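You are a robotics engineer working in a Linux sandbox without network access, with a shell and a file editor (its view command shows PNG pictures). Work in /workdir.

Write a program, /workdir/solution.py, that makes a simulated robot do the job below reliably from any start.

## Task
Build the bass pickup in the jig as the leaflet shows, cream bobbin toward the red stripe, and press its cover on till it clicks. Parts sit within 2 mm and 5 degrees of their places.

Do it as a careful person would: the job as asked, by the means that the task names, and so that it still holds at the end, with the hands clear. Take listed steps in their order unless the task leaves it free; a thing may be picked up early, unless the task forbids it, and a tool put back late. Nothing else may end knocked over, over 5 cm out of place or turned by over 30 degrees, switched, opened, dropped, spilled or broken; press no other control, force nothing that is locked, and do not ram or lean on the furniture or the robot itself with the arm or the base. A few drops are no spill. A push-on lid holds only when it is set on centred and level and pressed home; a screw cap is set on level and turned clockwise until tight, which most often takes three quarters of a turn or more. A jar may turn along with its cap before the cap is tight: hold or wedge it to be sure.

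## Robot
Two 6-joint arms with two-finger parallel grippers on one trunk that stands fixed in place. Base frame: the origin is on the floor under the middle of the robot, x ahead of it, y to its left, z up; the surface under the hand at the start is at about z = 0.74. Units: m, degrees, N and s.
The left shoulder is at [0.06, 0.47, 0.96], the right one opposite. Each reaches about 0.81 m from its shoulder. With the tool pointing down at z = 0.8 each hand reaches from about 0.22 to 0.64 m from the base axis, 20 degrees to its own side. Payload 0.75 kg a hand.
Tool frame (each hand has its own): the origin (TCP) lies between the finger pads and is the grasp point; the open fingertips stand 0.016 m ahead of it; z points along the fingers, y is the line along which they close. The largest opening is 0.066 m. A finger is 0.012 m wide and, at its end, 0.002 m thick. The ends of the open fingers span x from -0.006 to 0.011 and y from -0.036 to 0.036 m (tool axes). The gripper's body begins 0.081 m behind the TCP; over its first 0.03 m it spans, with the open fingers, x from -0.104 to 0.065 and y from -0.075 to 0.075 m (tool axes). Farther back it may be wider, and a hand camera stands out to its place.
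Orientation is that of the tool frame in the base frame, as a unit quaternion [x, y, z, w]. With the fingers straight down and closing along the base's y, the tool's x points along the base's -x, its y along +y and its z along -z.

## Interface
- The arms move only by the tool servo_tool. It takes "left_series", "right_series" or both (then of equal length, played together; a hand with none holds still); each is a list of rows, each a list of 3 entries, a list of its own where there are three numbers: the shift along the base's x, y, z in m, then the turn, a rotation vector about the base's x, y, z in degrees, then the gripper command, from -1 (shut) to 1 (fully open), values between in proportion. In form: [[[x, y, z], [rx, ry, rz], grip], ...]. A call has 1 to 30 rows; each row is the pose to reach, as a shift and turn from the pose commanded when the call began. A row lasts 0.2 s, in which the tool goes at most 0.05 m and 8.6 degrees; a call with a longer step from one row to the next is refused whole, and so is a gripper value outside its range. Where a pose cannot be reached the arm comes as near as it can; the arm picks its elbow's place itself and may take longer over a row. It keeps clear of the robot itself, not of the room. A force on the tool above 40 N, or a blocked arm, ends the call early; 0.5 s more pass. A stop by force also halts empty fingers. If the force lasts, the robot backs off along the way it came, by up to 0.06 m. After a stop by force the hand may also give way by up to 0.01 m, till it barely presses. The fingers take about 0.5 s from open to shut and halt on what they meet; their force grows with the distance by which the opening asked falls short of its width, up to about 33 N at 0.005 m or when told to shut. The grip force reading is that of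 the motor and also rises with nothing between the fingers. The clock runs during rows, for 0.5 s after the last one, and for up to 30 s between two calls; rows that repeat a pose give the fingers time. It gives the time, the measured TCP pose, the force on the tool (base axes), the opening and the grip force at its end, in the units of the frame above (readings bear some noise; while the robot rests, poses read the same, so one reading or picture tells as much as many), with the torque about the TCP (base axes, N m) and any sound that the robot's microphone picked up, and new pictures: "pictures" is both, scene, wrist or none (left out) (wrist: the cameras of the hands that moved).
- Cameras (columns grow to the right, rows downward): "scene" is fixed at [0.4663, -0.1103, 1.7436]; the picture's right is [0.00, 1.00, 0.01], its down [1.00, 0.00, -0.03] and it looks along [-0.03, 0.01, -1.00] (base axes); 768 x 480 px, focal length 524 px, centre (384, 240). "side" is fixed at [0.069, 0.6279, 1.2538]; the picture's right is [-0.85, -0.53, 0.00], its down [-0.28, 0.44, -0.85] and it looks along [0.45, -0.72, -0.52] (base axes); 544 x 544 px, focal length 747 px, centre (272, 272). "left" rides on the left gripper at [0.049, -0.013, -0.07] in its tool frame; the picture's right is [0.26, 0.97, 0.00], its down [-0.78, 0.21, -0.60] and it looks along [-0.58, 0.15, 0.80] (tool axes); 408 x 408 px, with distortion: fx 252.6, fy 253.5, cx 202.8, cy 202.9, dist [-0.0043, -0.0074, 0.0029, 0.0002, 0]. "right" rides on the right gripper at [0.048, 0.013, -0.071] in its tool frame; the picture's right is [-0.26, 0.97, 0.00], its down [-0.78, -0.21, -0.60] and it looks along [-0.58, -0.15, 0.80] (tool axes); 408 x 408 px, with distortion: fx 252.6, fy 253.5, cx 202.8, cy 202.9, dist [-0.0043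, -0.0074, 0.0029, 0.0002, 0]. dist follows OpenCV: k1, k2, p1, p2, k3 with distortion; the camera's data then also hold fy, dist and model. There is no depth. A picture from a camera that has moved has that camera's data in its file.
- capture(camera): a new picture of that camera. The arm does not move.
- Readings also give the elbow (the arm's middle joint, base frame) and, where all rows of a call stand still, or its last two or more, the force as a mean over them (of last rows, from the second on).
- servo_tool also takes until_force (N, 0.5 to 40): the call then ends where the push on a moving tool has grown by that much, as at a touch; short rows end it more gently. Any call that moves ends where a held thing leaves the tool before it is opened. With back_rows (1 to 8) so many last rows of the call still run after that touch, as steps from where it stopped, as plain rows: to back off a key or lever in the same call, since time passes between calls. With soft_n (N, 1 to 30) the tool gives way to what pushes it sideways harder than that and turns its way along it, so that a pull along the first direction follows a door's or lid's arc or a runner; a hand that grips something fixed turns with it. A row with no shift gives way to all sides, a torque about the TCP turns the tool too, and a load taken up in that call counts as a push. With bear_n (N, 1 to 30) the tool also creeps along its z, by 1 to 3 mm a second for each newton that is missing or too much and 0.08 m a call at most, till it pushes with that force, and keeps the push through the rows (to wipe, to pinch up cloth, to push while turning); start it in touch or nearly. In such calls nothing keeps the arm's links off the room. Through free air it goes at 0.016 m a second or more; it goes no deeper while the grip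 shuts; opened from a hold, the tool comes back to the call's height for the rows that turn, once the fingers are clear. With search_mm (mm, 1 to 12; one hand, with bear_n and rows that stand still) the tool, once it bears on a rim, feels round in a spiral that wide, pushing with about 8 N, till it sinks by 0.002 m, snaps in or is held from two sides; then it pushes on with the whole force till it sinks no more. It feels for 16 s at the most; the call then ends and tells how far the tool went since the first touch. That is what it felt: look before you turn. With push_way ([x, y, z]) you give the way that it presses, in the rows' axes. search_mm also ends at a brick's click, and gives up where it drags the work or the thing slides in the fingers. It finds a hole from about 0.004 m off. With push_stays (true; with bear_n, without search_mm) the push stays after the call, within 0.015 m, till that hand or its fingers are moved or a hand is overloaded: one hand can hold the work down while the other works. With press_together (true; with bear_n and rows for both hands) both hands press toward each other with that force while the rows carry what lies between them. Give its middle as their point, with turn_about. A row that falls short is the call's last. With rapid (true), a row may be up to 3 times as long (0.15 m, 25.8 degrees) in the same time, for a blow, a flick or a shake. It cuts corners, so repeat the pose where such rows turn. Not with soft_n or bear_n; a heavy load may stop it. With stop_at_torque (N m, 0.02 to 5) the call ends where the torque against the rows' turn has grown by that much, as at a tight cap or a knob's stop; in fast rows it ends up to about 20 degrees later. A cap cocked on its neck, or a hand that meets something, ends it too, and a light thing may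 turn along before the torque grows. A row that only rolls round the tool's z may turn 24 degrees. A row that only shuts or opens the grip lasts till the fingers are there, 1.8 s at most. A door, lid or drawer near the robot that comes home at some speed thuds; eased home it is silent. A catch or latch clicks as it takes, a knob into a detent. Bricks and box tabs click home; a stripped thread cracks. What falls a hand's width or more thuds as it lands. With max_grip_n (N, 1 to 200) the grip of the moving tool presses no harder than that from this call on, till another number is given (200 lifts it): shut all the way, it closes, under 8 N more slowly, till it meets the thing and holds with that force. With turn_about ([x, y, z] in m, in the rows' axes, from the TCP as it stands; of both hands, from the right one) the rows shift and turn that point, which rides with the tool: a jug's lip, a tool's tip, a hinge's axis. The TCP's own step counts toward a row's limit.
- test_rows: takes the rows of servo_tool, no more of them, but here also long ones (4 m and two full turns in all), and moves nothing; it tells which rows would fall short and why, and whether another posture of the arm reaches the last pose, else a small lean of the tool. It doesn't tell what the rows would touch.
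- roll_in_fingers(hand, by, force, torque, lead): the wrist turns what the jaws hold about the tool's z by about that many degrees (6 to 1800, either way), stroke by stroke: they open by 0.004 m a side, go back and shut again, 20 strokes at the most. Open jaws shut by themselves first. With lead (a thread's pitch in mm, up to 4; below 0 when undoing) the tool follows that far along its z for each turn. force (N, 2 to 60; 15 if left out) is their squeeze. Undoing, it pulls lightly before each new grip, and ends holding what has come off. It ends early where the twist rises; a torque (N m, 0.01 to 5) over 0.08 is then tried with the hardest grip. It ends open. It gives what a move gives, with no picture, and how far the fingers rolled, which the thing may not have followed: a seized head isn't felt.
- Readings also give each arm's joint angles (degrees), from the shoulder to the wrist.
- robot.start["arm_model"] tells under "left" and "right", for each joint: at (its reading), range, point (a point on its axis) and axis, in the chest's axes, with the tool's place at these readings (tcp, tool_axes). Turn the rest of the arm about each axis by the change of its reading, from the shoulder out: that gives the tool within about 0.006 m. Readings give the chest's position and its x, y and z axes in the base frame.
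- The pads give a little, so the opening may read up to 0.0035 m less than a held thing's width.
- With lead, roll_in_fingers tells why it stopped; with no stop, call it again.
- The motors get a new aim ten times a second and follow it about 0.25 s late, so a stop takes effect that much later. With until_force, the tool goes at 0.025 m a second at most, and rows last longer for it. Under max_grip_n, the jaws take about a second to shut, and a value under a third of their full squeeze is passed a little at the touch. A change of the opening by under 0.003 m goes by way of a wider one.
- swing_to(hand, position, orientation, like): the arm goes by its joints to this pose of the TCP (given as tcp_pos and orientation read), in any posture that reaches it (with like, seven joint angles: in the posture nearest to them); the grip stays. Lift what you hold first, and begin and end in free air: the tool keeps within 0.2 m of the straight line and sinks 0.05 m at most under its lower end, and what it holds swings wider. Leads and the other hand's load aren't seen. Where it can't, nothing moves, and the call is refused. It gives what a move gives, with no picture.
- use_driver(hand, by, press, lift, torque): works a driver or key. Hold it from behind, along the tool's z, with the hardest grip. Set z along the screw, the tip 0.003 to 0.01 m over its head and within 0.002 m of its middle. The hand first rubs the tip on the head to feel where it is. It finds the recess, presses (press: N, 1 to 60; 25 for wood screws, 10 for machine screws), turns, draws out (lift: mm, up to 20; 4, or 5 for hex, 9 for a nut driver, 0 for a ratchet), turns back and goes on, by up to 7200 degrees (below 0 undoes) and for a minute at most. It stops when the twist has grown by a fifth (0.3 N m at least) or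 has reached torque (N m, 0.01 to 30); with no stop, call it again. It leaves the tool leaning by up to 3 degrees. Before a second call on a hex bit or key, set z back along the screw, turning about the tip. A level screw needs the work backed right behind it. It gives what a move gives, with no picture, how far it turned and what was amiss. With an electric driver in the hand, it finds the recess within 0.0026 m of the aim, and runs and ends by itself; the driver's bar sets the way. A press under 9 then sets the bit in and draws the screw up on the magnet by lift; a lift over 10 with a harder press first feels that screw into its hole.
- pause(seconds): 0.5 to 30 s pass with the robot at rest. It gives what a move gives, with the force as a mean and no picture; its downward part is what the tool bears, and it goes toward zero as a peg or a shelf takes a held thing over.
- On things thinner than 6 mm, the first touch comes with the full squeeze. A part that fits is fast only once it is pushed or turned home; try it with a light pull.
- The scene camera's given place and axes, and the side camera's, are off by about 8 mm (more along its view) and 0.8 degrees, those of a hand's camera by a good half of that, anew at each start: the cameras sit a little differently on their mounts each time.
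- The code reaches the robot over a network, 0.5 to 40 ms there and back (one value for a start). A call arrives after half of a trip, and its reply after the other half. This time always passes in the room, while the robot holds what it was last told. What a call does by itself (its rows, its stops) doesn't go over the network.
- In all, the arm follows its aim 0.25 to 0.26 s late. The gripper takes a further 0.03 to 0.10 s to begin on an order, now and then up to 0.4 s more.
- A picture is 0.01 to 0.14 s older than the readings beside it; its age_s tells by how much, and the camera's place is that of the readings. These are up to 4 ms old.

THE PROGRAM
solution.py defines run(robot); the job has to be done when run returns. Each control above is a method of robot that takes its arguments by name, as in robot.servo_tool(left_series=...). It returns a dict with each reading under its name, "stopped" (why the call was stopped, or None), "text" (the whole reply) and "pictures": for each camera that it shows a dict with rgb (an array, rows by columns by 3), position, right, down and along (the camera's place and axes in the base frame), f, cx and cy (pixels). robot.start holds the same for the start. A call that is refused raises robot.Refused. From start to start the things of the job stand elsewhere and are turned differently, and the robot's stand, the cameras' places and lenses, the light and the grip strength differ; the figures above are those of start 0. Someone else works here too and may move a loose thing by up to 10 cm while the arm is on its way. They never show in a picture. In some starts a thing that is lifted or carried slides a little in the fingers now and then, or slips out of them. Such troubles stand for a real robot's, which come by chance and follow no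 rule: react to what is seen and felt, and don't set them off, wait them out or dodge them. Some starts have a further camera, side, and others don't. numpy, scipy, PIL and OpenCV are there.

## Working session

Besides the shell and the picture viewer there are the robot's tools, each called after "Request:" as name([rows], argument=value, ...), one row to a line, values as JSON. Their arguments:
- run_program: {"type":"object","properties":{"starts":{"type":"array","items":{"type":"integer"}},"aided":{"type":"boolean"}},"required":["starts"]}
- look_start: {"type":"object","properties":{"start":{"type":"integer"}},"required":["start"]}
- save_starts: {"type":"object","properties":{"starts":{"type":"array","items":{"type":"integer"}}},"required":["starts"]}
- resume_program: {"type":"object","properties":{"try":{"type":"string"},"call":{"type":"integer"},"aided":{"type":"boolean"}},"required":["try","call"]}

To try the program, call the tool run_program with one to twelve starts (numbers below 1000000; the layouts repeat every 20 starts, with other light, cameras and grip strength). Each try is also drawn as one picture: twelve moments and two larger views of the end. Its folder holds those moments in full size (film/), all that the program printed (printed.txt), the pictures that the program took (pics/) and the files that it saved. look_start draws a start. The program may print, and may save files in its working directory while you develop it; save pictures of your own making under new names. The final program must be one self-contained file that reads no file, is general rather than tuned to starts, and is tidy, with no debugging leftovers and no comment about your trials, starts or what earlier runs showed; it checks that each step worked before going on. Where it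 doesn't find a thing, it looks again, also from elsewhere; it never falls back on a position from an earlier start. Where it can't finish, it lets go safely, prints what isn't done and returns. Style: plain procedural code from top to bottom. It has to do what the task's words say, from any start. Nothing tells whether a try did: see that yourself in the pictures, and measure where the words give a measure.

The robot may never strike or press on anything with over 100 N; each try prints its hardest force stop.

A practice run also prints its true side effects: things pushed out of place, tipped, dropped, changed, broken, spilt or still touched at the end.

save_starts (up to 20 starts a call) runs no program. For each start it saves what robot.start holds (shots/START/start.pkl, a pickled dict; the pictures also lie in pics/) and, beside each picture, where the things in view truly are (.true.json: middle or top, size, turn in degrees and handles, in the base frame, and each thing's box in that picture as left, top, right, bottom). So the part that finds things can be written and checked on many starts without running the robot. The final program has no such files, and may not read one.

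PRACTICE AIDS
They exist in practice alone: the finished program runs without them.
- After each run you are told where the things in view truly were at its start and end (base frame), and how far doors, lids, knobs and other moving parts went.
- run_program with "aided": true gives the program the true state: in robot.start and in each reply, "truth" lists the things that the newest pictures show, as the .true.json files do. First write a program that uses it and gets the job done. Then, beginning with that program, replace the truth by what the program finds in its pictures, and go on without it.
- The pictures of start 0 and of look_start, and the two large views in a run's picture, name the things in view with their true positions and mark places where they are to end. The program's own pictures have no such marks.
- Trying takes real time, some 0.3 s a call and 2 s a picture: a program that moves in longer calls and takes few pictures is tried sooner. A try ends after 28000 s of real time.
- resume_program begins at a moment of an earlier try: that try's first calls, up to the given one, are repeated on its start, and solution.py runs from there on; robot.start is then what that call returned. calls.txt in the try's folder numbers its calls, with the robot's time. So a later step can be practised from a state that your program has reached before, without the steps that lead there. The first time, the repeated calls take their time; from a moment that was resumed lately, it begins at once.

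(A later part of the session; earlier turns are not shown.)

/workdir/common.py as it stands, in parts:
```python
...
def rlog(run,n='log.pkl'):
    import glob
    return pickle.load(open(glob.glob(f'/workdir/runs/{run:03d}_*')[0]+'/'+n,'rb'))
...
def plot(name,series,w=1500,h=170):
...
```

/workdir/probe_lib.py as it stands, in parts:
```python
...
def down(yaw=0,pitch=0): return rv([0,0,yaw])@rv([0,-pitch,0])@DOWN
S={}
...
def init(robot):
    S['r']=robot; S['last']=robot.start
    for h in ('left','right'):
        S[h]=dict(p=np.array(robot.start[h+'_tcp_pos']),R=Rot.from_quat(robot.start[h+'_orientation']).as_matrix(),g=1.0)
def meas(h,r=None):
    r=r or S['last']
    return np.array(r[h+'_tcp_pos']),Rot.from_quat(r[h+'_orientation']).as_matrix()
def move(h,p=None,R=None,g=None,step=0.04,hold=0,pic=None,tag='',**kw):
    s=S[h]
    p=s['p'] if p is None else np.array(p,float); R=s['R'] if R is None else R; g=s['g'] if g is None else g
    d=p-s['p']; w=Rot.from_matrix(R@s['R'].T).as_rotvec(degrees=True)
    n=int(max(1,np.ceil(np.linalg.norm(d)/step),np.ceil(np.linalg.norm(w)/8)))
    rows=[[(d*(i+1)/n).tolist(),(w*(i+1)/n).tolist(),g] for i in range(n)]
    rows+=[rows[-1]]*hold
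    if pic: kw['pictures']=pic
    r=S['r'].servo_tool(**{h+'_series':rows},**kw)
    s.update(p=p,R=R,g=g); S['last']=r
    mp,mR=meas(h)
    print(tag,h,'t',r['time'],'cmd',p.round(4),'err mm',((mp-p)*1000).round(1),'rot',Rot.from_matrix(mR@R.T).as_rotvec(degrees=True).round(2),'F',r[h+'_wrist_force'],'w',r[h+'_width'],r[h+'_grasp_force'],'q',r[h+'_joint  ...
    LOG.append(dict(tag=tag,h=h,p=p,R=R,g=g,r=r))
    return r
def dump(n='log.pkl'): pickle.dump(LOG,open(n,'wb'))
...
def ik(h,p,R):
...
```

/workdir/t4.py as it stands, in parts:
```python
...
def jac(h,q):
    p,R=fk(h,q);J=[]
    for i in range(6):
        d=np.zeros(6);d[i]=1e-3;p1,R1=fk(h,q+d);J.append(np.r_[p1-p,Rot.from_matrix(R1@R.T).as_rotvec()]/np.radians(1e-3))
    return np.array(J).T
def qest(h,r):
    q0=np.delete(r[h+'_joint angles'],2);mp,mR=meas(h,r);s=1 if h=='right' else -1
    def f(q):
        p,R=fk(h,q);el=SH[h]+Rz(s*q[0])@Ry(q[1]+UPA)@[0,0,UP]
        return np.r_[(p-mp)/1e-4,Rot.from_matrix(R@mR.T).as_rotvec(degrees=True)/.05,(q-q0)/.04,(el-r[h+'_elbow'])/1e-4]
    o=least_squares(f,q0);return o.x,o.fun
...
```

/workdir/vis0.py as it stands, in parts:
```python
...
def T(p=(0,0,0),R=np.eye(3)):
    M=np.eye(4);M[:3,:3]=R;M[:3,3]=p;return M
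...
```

View /workdir/v/a.png

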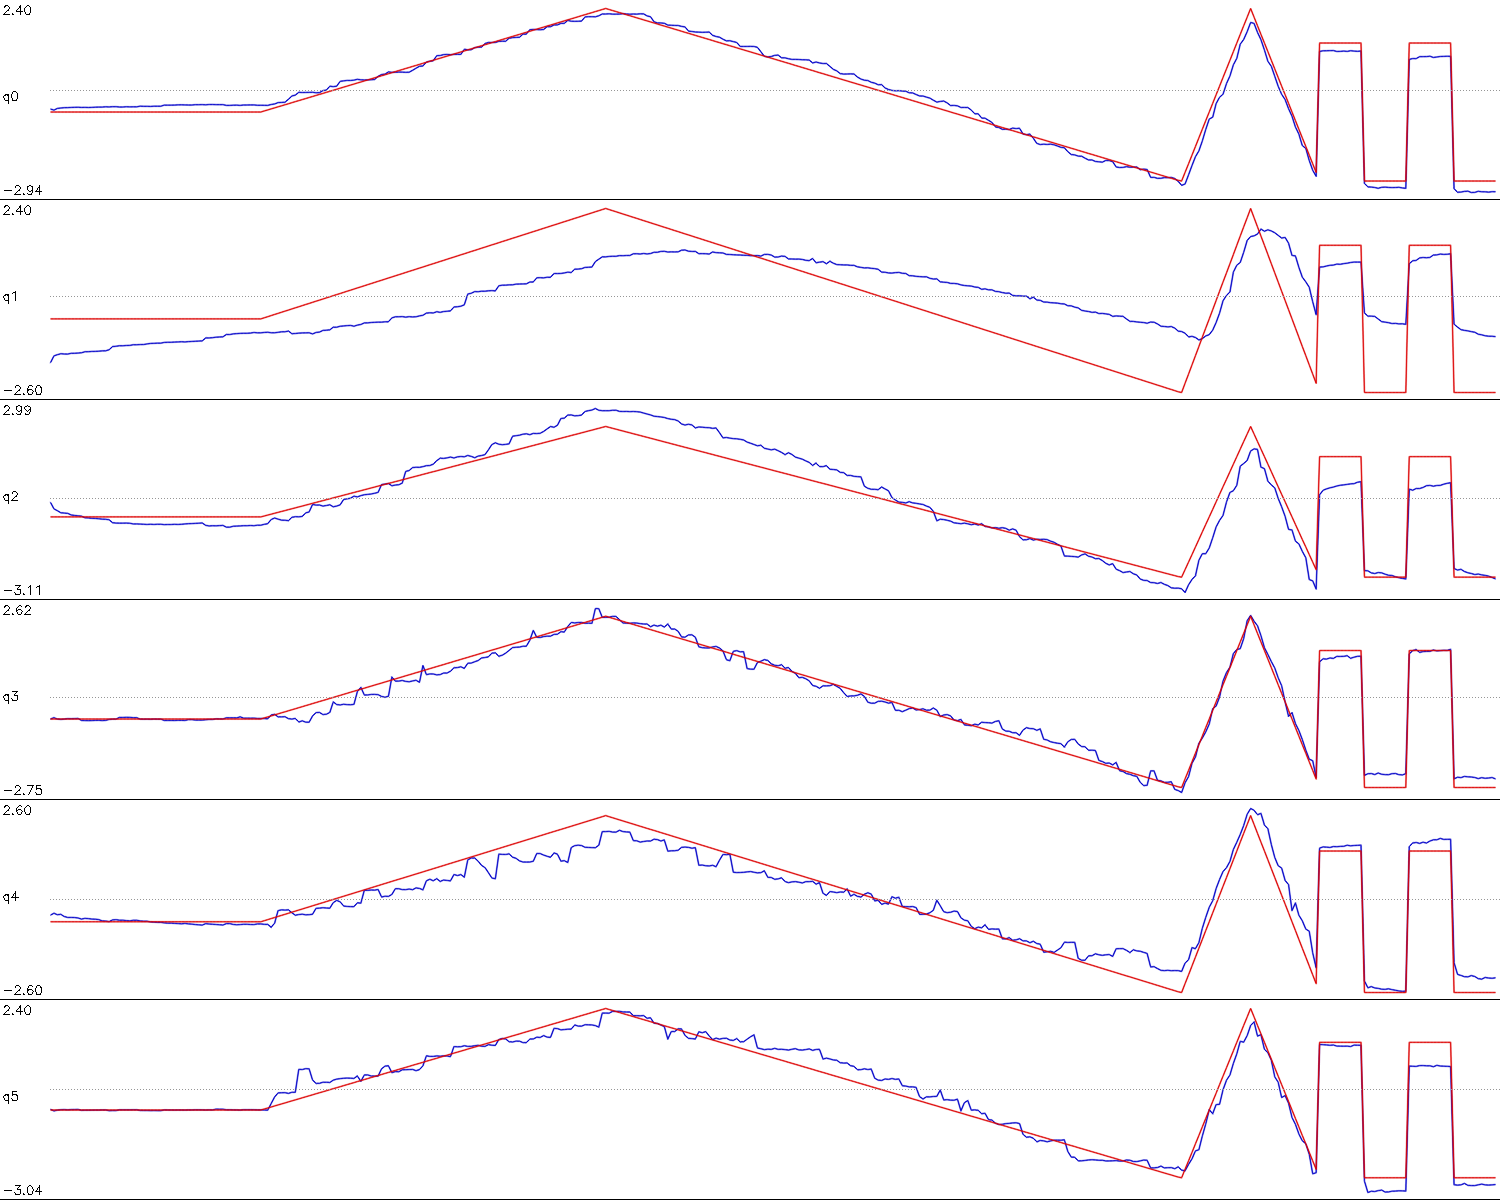

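View /workdir/v/b.png

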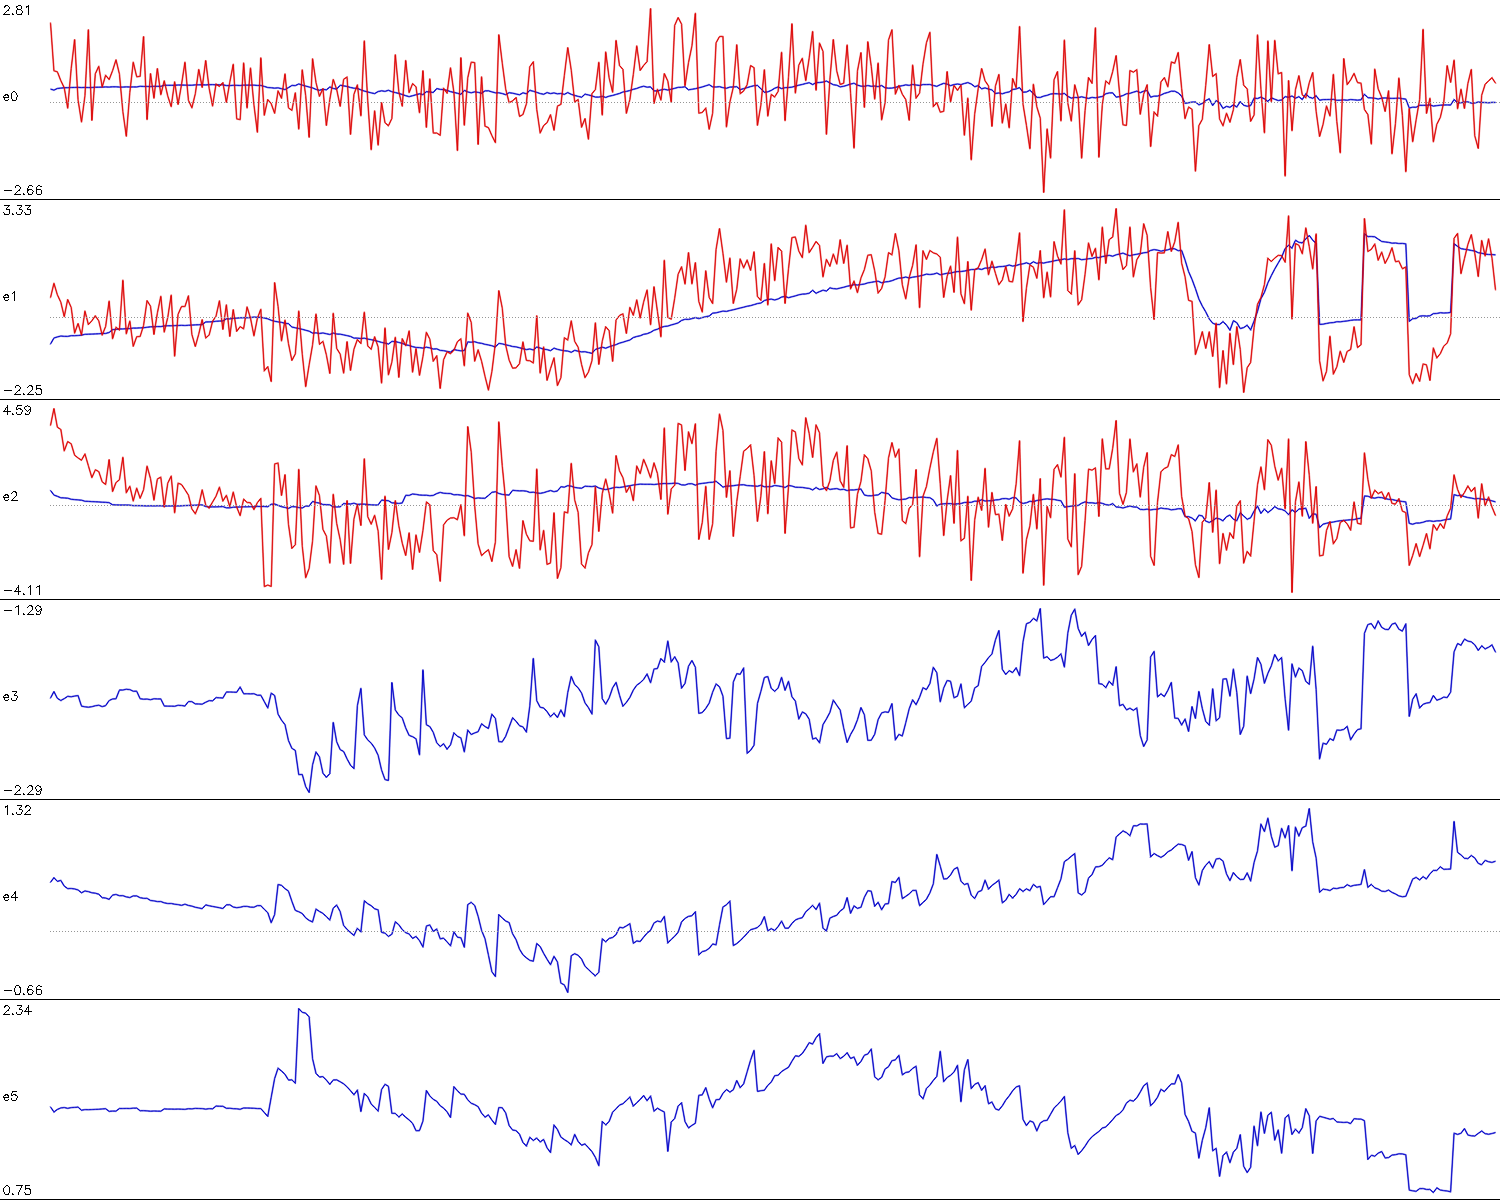

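```bash
cd /workdir; cat > t5.py <<'E'
from t4 import *
np.set_printoptions(precision=2)
L=rlog(6)[2:];h='right'
pp=None
for i,l in enumerate(L):
    r=l['r'];p,R=meas(h,r);q,_=qest(h,r);tau=jac(h,q).T@np.r_[r[h+'_wrist_force'],r[h+'_moment']]
    if pp is not None and (58<i<100 or 320<i<345): print(i,r['time'],'dc',(l['p']-pc)*1e3,'dp',(p-pp)*1e3,'dq',q-pq,'tau',tau, (np.array(r[h+'_elbow'])-pe)*1e3)
    pp,pq,pc,pe=p,q,l['p'],np.array(r[h+'_elbow'])
print(L[100]['r']['text'][-400:])
E
python3 t5.py
```

```text
59 58.7 dc [0. 0. 0.] dp [ 0.   0.  -0.1] dq [ 0.    0.02 -0.01  0.   -0.   -0.  ] tau [-0.11 -0.37  0.02 -0.04  0.16 -0.01] [0. 0. 0.]
60 59.9 dc [0. 0. 0.] dp [-0.1 -0.2  0. ] dq [-0.01 -0.01  0.02 -0.01  0.02 -0.  ] tau [-0.42 -0.03  0.18 -0.13  0.11 -0.01] [0. 0. 0.]
61 60.6 dc [ 0.  0. -0.] dp [0. 0. 0.] dq [0. 0. 0. 0. 0. 0.] tau [ 0.43  0.15  0.29  0.05  0.2  -0.01] [0. 0. 0.]
62 61.4 dc [-0.48  0.15 -0.42] dp [-0.1 -0.1 -0.3] dq [-0.    0.01  0.03 -0.01 -0.01 -0.  ] tau [-0.23 -1.06 -1.79  0.2  -0.81 -0.03] [0. 0. 0.]
63 62.1 dc [-0.48  0.15 -0.42] dp [-0.1 -0.1 -0.2] dq [-0.    0.01  0.02 -0.   -0.   -0.  ] tau [-0.05 -0.98 -1.76  0.29 -0.77  0.  ] [0. 0. 0.]
64 62.8 dc [-0.48  0.15 -0.42] dp [-0.6  0.2 -0.4] dq [ 0.02 -0.01  0.14  0.11 -0.08  0.19] tau [-0.09 -1.27 -1.79  0.23 -0.66 -0.05] [0. 0. 0.]
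65 63.6 dc [-0.48  0.15 -0.42] dp [-0.8 -0.1 -0.3] dq [0.02 0.   0.05 0.02 0.12 0.19] tau [-0.2   0.67  1.1  -0.24  0.44 -0.04] [0. 0. 0.]
66 64.3 dc [-0.48  0.15 -0.42] dp [-1.1 -0.1 -0.2] dq [ 0.04  0.01 -0.04 -0.07  0.35  0.12] tau [ 0.05  0.2   1.12 -0.15  0.72 -0.  ] [0. 0. 0.]
67 65.0 dc [-0.48  0.15 -0.42] dp [0.  0.1 0. ] dq [ 0.01  0.01 -0.03 -0.    0.02  0.01] tau [-0.03 -0.47  0.35 -0.09  0.42 -0.04] [0. 0. 0.]
68 65.8 dc [-0.48  0.15 -0.42] dp [0.  0.1 0. ] dq [ 0.01  0.   -0.    0.01 -0.    0.  ] tau [ 0.24 -0.07  0.85 -0.04  0.63  0.01] [0. 0. 0.]
69 66.5 dc [-0.48  0.15 -0.42] dp [-0.4  0.3 -0.1] dq [ 0.09  0.02 -0.01 -0.06  0.   -0.02] tau [-0.14 -0.52 -0.32  0.01  0.01 -0.01] [0.  1.  0.2]
70 67.2 dc [-0.48  0.15 -0.42] dp [-0.5  0.5 -0.1] dq [ 0.09 -0.07  0.11 -0.01 -0.08  0.03] tau [-0.17 -0.86 -0.9   0.09 -0.22 -0.02] [-1.2 -0.1 -0.1]
71 68.0 dc [-0.48  0.15 -0.42] dp [-0.1  0.3 -0.1] dq [ 0.03  0.    0.02  0.02 -0.07  0.  ] tau [ 0.03 -0.73 -0.81  0.11 -0.17 -0.03] [0. 0. 0.]
72 68.7 dc [-0.48  0.15 -0.41] dp [-0.4  0.4 -0.2] dq [ 0.08  0.01 -0.   -0.1   0.02  0.68] tau [-0.38  0.11  0.97 -0.25  0.51  0.01] [0. 0. 0.]
73 69.4 dc [-0.48  0.15 -0.41] dp [-0.1  0.  -0.1] dq [-0.    0.    0.01  0.03  0.01 -0.  ] tau [ 0.29 -0.73 -0.84  0.23 -0.3   0.01] [0. 0. 0.]
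74 70.1 dc [-0.48  0.15 -0.41] dp [-0.5 -0.4 -0.7] dq [ 0.    0.    0.12 -0.04 -0.02  0.02] tau [-0.   -1.37 -1.58  0.23 -0.55 -0.03] [0. 0. 0.]
75 70.9 dc [-0.48  0.15 -0.41] dp [-0.2 -0.1 -0.2] dq [ 0.    0.    0.03 -0.    0.   -0.  ] tau [-0.48 -0.95 -1.36  0.07 -0.62 -0.02] [0. 0. 0.]
76 71.6 dc [-0.48  0.15 -0.41] dp [-1.4 -0.3 -0.8] dq [ 0.   -0.03  0.25  0.18  0.01 -0.33] tau [ 0.42 -0.55 -0.72  0.18 -0.3  -0.03] [0. 0. 0.]
77 72.3 dc [-0.48  0.15 -0.41] dp [-0.3  0.1 -0.3] dq [-0.01  0.04 -0.02  0.1   0.17 -0.1 ] tau [ 0.15  0.05  0.58 -0.06  0.27 -0.  ] [0. 0. 0.]
78 73.1 dc [-0.49  0.14 -0.41] dp [-0.1  0.  -0.1] dq [ 0.    0.01  0.    0.    0.01 -0.  ] tau [-0.01 -0.54  0.35 -0.03  0.32 -0.02] [0. 0. 0.]
79 73.8 dc [-0.49  0.14 -0.41] dp [-0.2  0.  -0.1] dq [ 0.06  0.04 -0.04 -0.06  0.01  0.03] tau [ 0.08 -0.48 -0.45  0.09 -0.13 -0.01] [0.3 1.2 0.1]
80 74.5 dc [-0.49  0.14 -0.41] dp [-0.2  0.1 -0.2] dq [ 0.02  0.01  0.02  0.01 -0.01 -0.  ] tau [-0.34 -0.75 -0.6   0.02 -0.15  0.02] [0. 0. 0.]
81 75.3 dc [-0.49  0.14 -0.41] dp [-0.9  1.  -0.2] dq [ 0.11  0.01  0.02  0.05 -0.   -0.01] tau [-0.05 -1.11 -1.24  0.2  -0.37 -0.01] [0. 0. 0.]
82 76.1 dc [-0.49  0.14 -0.41] dp [-0.7  0.5  0.2] dq [-0.01  0.07 -0.06  0.31  0.16  0.07] tau [ 0.18  0.07  0.38 -0.07  0.13 -0.04] [ 0.1  0.  -1.1]
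83 76.8 dc [-0.49  0.14 -0.41] dp [-0.3 -0.2 -0.2] dq [ 0.01  0.    0.02 -0.08  0.06  0.03] tau [ 0.07 -0.62 -0.31  0.14  0.06  0.02] [0. 0. 0.]
84 77.5 dc [-0.49  0.14 -0.41] dp [-0.9  0.8 -0.4] dq [ 0.14  0.03  0.04 -0.01 -0.04  0.01] tau [-0.12 -0.73 -0.69  0.09 -0.1  -0.01] [-0.1  0.9  0. ]
85 78.3 dc [-0.49  0.14 -0.41] dp [-0.5 -0.2 -1. ] dq [ 0.01  0.01  0.18  0.02 -0.12  0.01] tau [ 0.18 -1.1  -1.27  0.28 -0.36 -0.  ] [0. 0. 0.]
86 79.0 dc [-0.49  0.14 -0.41] dp [-0.1  0.  -0.2] dq [ 0.01  0.01  0.02 -0.01 -0.01  0.  ] tau [ 0.21 -0.49  0.24  0.04  0.31 -0.  ] [0. 0. 0.]
87 79.8 dc [-0.49  0.14 -0.41] dp [-0.1 -0.1 -0.2] dq [-0.    0.01  0.02 -0.   -0.   -0.  ] tau [-0.44 -1.05 -1.25  0.1  -0.54 -0.02] [0. 0. 0.]
88 80.5 dc [-0.49  0.14 -0.41] dp [-0.4 -0.1 -0.1] dq [ 0.01 -0.02  0.07  0.01 -0.   -0.01] tau [ 0.01 -0.64 -0.2   0.05  0.07  0.01] [0. 0. 0.]
89 81.2 dc [-0.49  0.14 -0.4 ] dp [-0.7  1.1  0.2] dq [ 0.02  0.03 -0.02  0.37  0.11  0.07] tau [ 0.12 -0.45  0.15 -0.02  0.16 -0.01] [0. 0. 0.]
90 82.0 dc [-0.49  0.14 -0.4 ] dp [-0.2  0.1 -0.3] dq [-0.01  0.02  0.04  0.12 -0.01 -0.16] tau [-0.23 -0.53 -0.35 -0.03 -0.11 -0.01] [0. 0. 0.]
91 82.7 dc [-0.49  0.14 -0.4 ] dp [-1.1 -1.1 -1. ] dq [-0.01  0.04  0.03 -0.22  0.36  0.19] tau [ 0.62  0.09  1.22 -0.01  0.81 -0.01] [0. 0. 0.]
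92 83.4 dc [-0.49  0.14 -0.4 ] dp [-0.1  0.  -0.1] dq [ 0.    0.    0.01  0.   -0.   -0.  ] tau [-0.06 -0.58 -0.15  0.08  0.12  0.04] [0. 0. 0.]
93 84.1 dc [-0.49  0.14 -0.4 ] dp [-0.1  0.  -0.2] dq [ 0.    0.01  0.01  0.01  0.01 -0.03] tau [-0.62 -0.64 -0.32 -0.11 -0.04  0.01] [0. 0. 0.]
94 84.9 dc [-0.49  0.14 -0.4 ] dp [-0.2  0.  -0.2] dq [ 0.01  0.01  0.02  0.   -0.   -0.  ] tau [-0.18 -0.39 -0.11  0.    0.09 -0.01] [0. 0. 0.]
95 85.6 dc [-0.49  0.14 -0.4 ] dp [-0.8  0.6 -0.2] dq [ 0.09  0.    0.03 -0.01  0.02  0.  ] tau [-0.56 -0.59 -0.49 -0.1  -0.09 -0.04] [0. 0. 0.]
96 86.3 dc [-0.49  0.13 -0.4 ] dp [-0.7 -0.5 -1.3] dq [ 0.05  0.    0.26 -0.05 -0.21  0.22] tau [-0.08 -1.3  -1.63  0.27 -0.55  0.  ] [-0.2  0.8  0.1]
97 87.1 dc [-0.49  0.13 -0.4 ] dp [-0.2  0.  -0.2] dq [ 0.01  0.01  0.01 -0.02  0.02  0.08] tau [-0.31 -0.22  0.34 -0.18  0.22 -0.04] [0. 0. 0.]
98 87.8 dc [-0.49  0.13 -0.4 ] dp [-0.5  0.5 -0.1] dq [ 0.06  0.    0.02  0.03 -0.    0.01] tau [-0.35 -1.14 -0.92  0.06 -0.21 -0.  ] [0. 0. 0.]
99 88.5 dc [-0.49  0.13 -0.4 ] dp [-0.5  1.3  0.2] dq [-0.01  0.1  -0.07  0.56  0.05 -0.2 ] tau [-0.26 -0.89 -0.52  0.   -0.15 -0.03] [ 0.2  0.1 -1.1]
321 252.0 dc [ 0.46 -0.19  0.45] dp [ 0.6 -0.9  0.5] dq [-0.03 -0.05 -0.02 -0.28 -0.05  0.01] tau [-0.24  1.26  0.19 -0.08 -0.26  0.02] [0. 0. 0.]
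322 252.8 dc [ 0.46 -0.19  0.45] dp [0.3 0.  0.3] dq [ 0.   -0.06  0.03 -0.01 -0.05  0.04] tau [ 0.15  1.25  0.92 -0.06  0.17  0.04] [-1.1 -0.1 -0.1]
323 253.5 dc [ 0.46 -0.19  0.45] dp [0.2 0.2 0.3] dq [ 0.02 -0.01 -0.06 -0.04 -0.01 -0.05] tau [ 0.2   1.25  0.99 -0.06  0.26  0.03] [0. 0. 0.]
324 254.2 dc [ 0.45 -0.19  0.46] dp [0.2 0.1 0.4] dq [-0.   -0.01 -0.04  0.    0.01  0.  ] tau [ 0.1   1.67  1.03 -0.12  0.13  0.01] [0. 0. 0.]
325 255.0 dc [ 0.45 -0.19  0.46] dp [0.3 0.3 0.3] dq [ 0.01  0.01 -0.07  0.01 -0.01  0.  ] tau [ 0.38  1.28  1.32 -0.08  0.44  0.01] [0. 0. 0.]
326 255.7 dc [ 0.45 -0.19  0.46] dp [ 0.4 -0.5  0.2] dq [-0.03 -0.04 -0.01 -0.22  0.   -0.03] tau [ 0.37  1.47  1.27 -0.07  0.49  0.  ] [ 0.1 -0.9  0.1]
327 256.4 dc [ 0.45 -0.19  0.46] dp [ 0.7 -0.7  0.6] dq [-0.08 -0.08  0.   -0.03 -0.    0.05] tau [ 0.49  1.85  1.55 -0.07  0.46  0.03] [-0.1 -0.1  1. ]
328 257.2 dc [ 0.3  -0.13  0.3 ] dp [ 1.  -1.   0.2] dq [-0.12 -0.01 -0.02 -0.06 -0.02 -0.09] tau [ 0.08  1.05  0.33 -0.03 -0.13  0.03] [0. 0. 0.]
329 260.1 dc [-3.79  1.58 -3.79] dp [-0.8  1.   1.4] dq [ 0.04 -0.04 -0.12  0.28  0.24 -0.02] tau [-0.26  0.78 -0.13 -0.08 -0.35 -0.  ] [0. 0. 0.]
330 263.2 dc [-3.82  1.54 -3.76] dp [-3.   2.  -0.4] dq [ 0.27 -0.1   0.25  0.18  0.09  0.19] tau [-0.13  0.32 -0.19 -0.07 -0.34 -0.04] [-1.   0.2  0. ]
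331 266.1 dc [-3.85  1.5  -3.72] dp [-3.9  2.2 -0.9] dq [0.27 0.01 0.18 0.39 0.34 0.16] tau [-0.16  0.3  -0.49 -0.05 -0.54 -0.03] [-0.1  0.9 -0.1]
332 269.1 dc [-3.88  1.46 -3.68] dp [-2.   2.  -0.2] dq [ 0.25 -0.03  0.12  0.18 -0.03  0.23] tau [-0.86 -0.74 -1.28 -0.02 -0.7  -0.01] [-0.9  0.8 -0.1]
333 272.0 dc [-3.91  1.42 -3.64] dp [-4.1  0.7 -2. ] dq [ 0.17 -0.07  0.51  0.4   0.17  0.03] tau [-0.34 -0.53 -1.58  0.1  -0.98 -0.  ] [0.  1.2 1.3]
334 274.9 dc [-3.93  1.38 -3.6 ] dp [-4.2  1.7 -1.7] dq [0.29 0.04 0.22 0.16 0.4  0.4 ] tau [-0.27 -0.29 -0.28 -0.03 -0.1  -0.01] [-1.2  0.  -1.2]
335 277.7 dc [-3.96  1.34 -3.56] dp [-3.2  2.4 -0.5] dq [0.33 0.07 0.   0.18 0.31 0.36] tau [ 0.12 -0.62 -0.18  0.08  0.12 -0.  ] [0.2 1.9 0.1]
336 280.4 dc [-3.98  1.31 -3.52] dp [-3.7  1.9 -1.4] dq [0.3  0.04 0.19 0.23 0.29 0.42] tau [ 0.58 -0.3   0.66  0.13  0.58  0.04] [-0.9  1.1  0. ]
337 283.1 dc [-4.01  1.27 -3.49] dp [-3.1  0.5 -2.7] dq [ 0.05  0.12  0.34  0.45  0.18 -0.12] tau [ 0.22 -0.78 -0.51  0.12 -0.16 -0.02] [ 0.8 -0.1  0.1]
338 285.9 dc [-4.03  1.23 -3.45] dp [-5.6  1.2 -3.7] dq [0.39 0.21 0.36 0.08 0.35 0.27] tau [ 0.25 -0.13  0.48 -0.05  0.29  0.01] [ 0.1  2.1 -1.1]
339 288.6 dc [-4.05  1.19 -3.41] dp [-3.4  0.9 -3.4] dq [0.19 0.25 0.22 0.27 0.26 0.01] tau [-0.27 -1.39 -1.25  0.11 -0.35 -0.05] [ 0.2  1.1 -0.8]
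340 291.3 dc [-4.08  1.15 -3.37] dp [-2.9  0.8 -3.4] dq [0.08 0.33 0.17 0.46 0.22 0.43] tau [-0.35 -0.66 -0.54 -0.1  -0.23 -0.06] [ 0.8  0.7 -1.4]
341 294.1 dc [-4.1   1.11 -3.33] dp [-4.8  1.3 -3.4] dq [0.31 0.15 0.45 0.25 0.11 0.28] tau [-0.2  -1.31 -0.94  0.16 -0.23  0.01] [ 0.   1.1 -0.8]
342 296.8 dc [-4.12  1.07 -3.29] dp [-3.7  0.6 -2.3] dq [0.22 0.09 0.32 0.16 0.18 0.16] tau [-0.3  -0.33 -0.53 -0.08 -0.26 -0.05] [-0.1  1.3 -0.1]
343 299.5 dc [-4.14  1.03 -3.25] dp [-4.5  2.2 -4.8] dq [0.32 0.54 0.05 0.4  0.34 0.34] tau [-0.16 -0.94 -0.66  0.06 -0.23 -0.01] [ 1.   1.8 -2.1]
344 302.3 dc [-4.15  0.99 -3.21] dp [-3.1  0.6 -2.5] dq [0.19 0.19 0.18 0.12 0.2  0.28] tau [ 0.2  -0.2   0.11 -0.01  0.09 -0.03] [ 0.2  0.9 -0.8]
687, 0.121, -0.161]
right_wrist_force: [-2.1, -0.5, 0.9]
right_moment: [0.07, -0.13, -0.05]
right_width: 0.066
right_grasp_force: 0.0
right_joint angles: [32.6, 33.5, 0.0, 83.5, 25.8, 55.5, 110.0]
right_elbow: [0.2411, -0.3541, 1.177]
right joints allow a turn about the tool's z of: [60.0, -280.0]
chest position: [0.0, 0.0002, 0.9599]
chest axes: [[1.0, 0.0, 0.0], [0.0, 1.0, 0.0], [0.0, 0.0, 1.0]]
```

```bash
cd /workdir; sed -i 's/,(el-r\[h+._elbow.\])\/1e-4\]/]/' t4.py; sed -i 's/^    print(tag,h,/    if VERB: print(tag,h,/; s/^LOG=\[\]/LOG=[];VERB=False/' probe_lib.py; cat probe_lib.py > solution.py; cat >> solution.py <<'E'
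def run(robot):
    init(robot)
    move('left',[0.25,0.35,1.0],down(0))
    h='right'
    move(h,[0.45,-0.16,0.9],down(-90,-25))
    p0=np.array([0.475,-0.135,0.87])
    move(h,p0,down(-90,-25),tag='s')
    robot.pause(seconds=30)
    for a in (0.002,0.06,0.2,0.6,1.5):
        for i in range(40): move(h,p0+[0,a/1000*((i+1)%2),0],tag=f'alt{a}')
    for i in range(60): move(h,p0+[0,0.0001*(i+1),0],tag='y0.1')
    for i in range(60): move(h,p0+[0,0.006-0.00004*(i+1),0],tag='y0.04')
    p0=S[h]['p']
    for i in range(40): move(h,p0+[0,0,-0.001*(i+1)],tag='z1')
    dump()
E
```

```text
(no output)
```

Request:
run_program(starts=[17], aided=true)

```text
start 17: the program ran to its end; ended at 300 s after 364 calls; force stops 0; side effects: none; picture: runs/007_start17/film.png
truly, at the start (base frame, m): pickup base plate middle [0.35, -0.243, 0.748], turned -93.0 degrees; ferrite bar middle [0.466, -0.345, 0.757], turned -87.0 degrees; spacer strip middle [0.501, -0.343, 0.757], turned -87.0 degrees; spacer strip middle [0.532, -0.342, 0.757], turned -87.0 degrees; cream bobbin middle [0.457, 0.042, 0.746], turned 89.0 degrees; gold pole piece middle [0.379, -0.16, 0.752], turned 132.0 degrees; gold pole piece middle [0.446, 0.15, 0.752], turned -128.0 degrees; gold pole piece middle [0.4, -0.087, 0.752], turned 159.0 degrees; gold pole piece middle [0.408, -0.048, 0.752], turned -140.0 degrees; gold pole piece middle [0.564, 0.006, 0.752], turned 124.0 degrees; black bobbin middle [0.504, 0.035, 0.746], turned 86.0 degrees; silver pole piece middle [0.592, 0.101, 0.752], turned 146.0 degrees; silver pole piece middle [0.568, -0.15, 0.752], turned -31.0 degrees; silver pole piece middle [0.294, -0.01, 0.752], turned -103.0 degrees; silver pole piece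 middle [0.313, -0.095, 0.752], turned -175.0 degrees; silver pole piece middle [0.427, -0.134, 0.752], turned -108.0 degrees
truly, at the end (base frame, m): pickup base plate middle [0.35, -0.243, 0.748], turned -93.0 degrees; ferrite bar middle [0.466, -0.345, 0.757], turned -87.0 degrees; spacer strip middle [0.501, -0.343, 0.757], turned -87.0 degrees; spacer strip middle [0.532, -0.342, 0.757], turned -87.0 degrees; cream bobbin middle [0.457, 0.042, 0.746], turned 89.0 degrees; gold pole piece middle [0.379, -0.16, 0.752], turned 132.0 degrees; gold pole piece middle [0.446, 0.15, 0.752], turned -128.0 degrees; gold pole piece middle [0.4, -0.087, 0.752], turned 159.0 degrees; gold pole piece middle [0.408, -0.048, 0.752], turned -140.0 degrees; gold pole piece middle [0.564, 0.006, 0.752], turned 124.0 degrees; black bobbin middle [0.504, 0.035, 0.746], turned 86.0 degrees; silver pole piece middle [0.592, 0.101, 0.752], turned 146.0 degrees; silver pole piece middle [0.568, -0.15, 0.752], turned -31.0 degrees; silver pole piece middle [0.294, -0.01, 0.752], turned -103.0 degrees; silver pole piece middle [0.313, -0.095, 0.752], turned -175.0 degrees; silver pole piece middle [0.427, -0.134, 0.752], turned -108.0 degrees
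```

```bash
cd /workdir; cat > t5.py <<'E'
from t4 import *
L=rlog(int(sys.argv[1]))[3:];h='right'
P=np.array([meas(h,l['r'])[0] for l in L])*1e3;C=np.array([l['p'] for l in L])*1e3;Q=np.array([qest(h,l['r'])[0] for l in L]);QC=np.array([ik(h,l['p'],l['R']) for l in L])
plot('a',[('xyz'[j],[P[:,j]-P[0,j],C[:,j]-C[0,j]]) for j in range(3)]+[(f'q{j}',[Q[:,j]-Q[0,j],QC[:,j]-QC[0,j]]) for j in range(6)],h=140)
E
python3 t5.py 7
```

```text
(no output)
```

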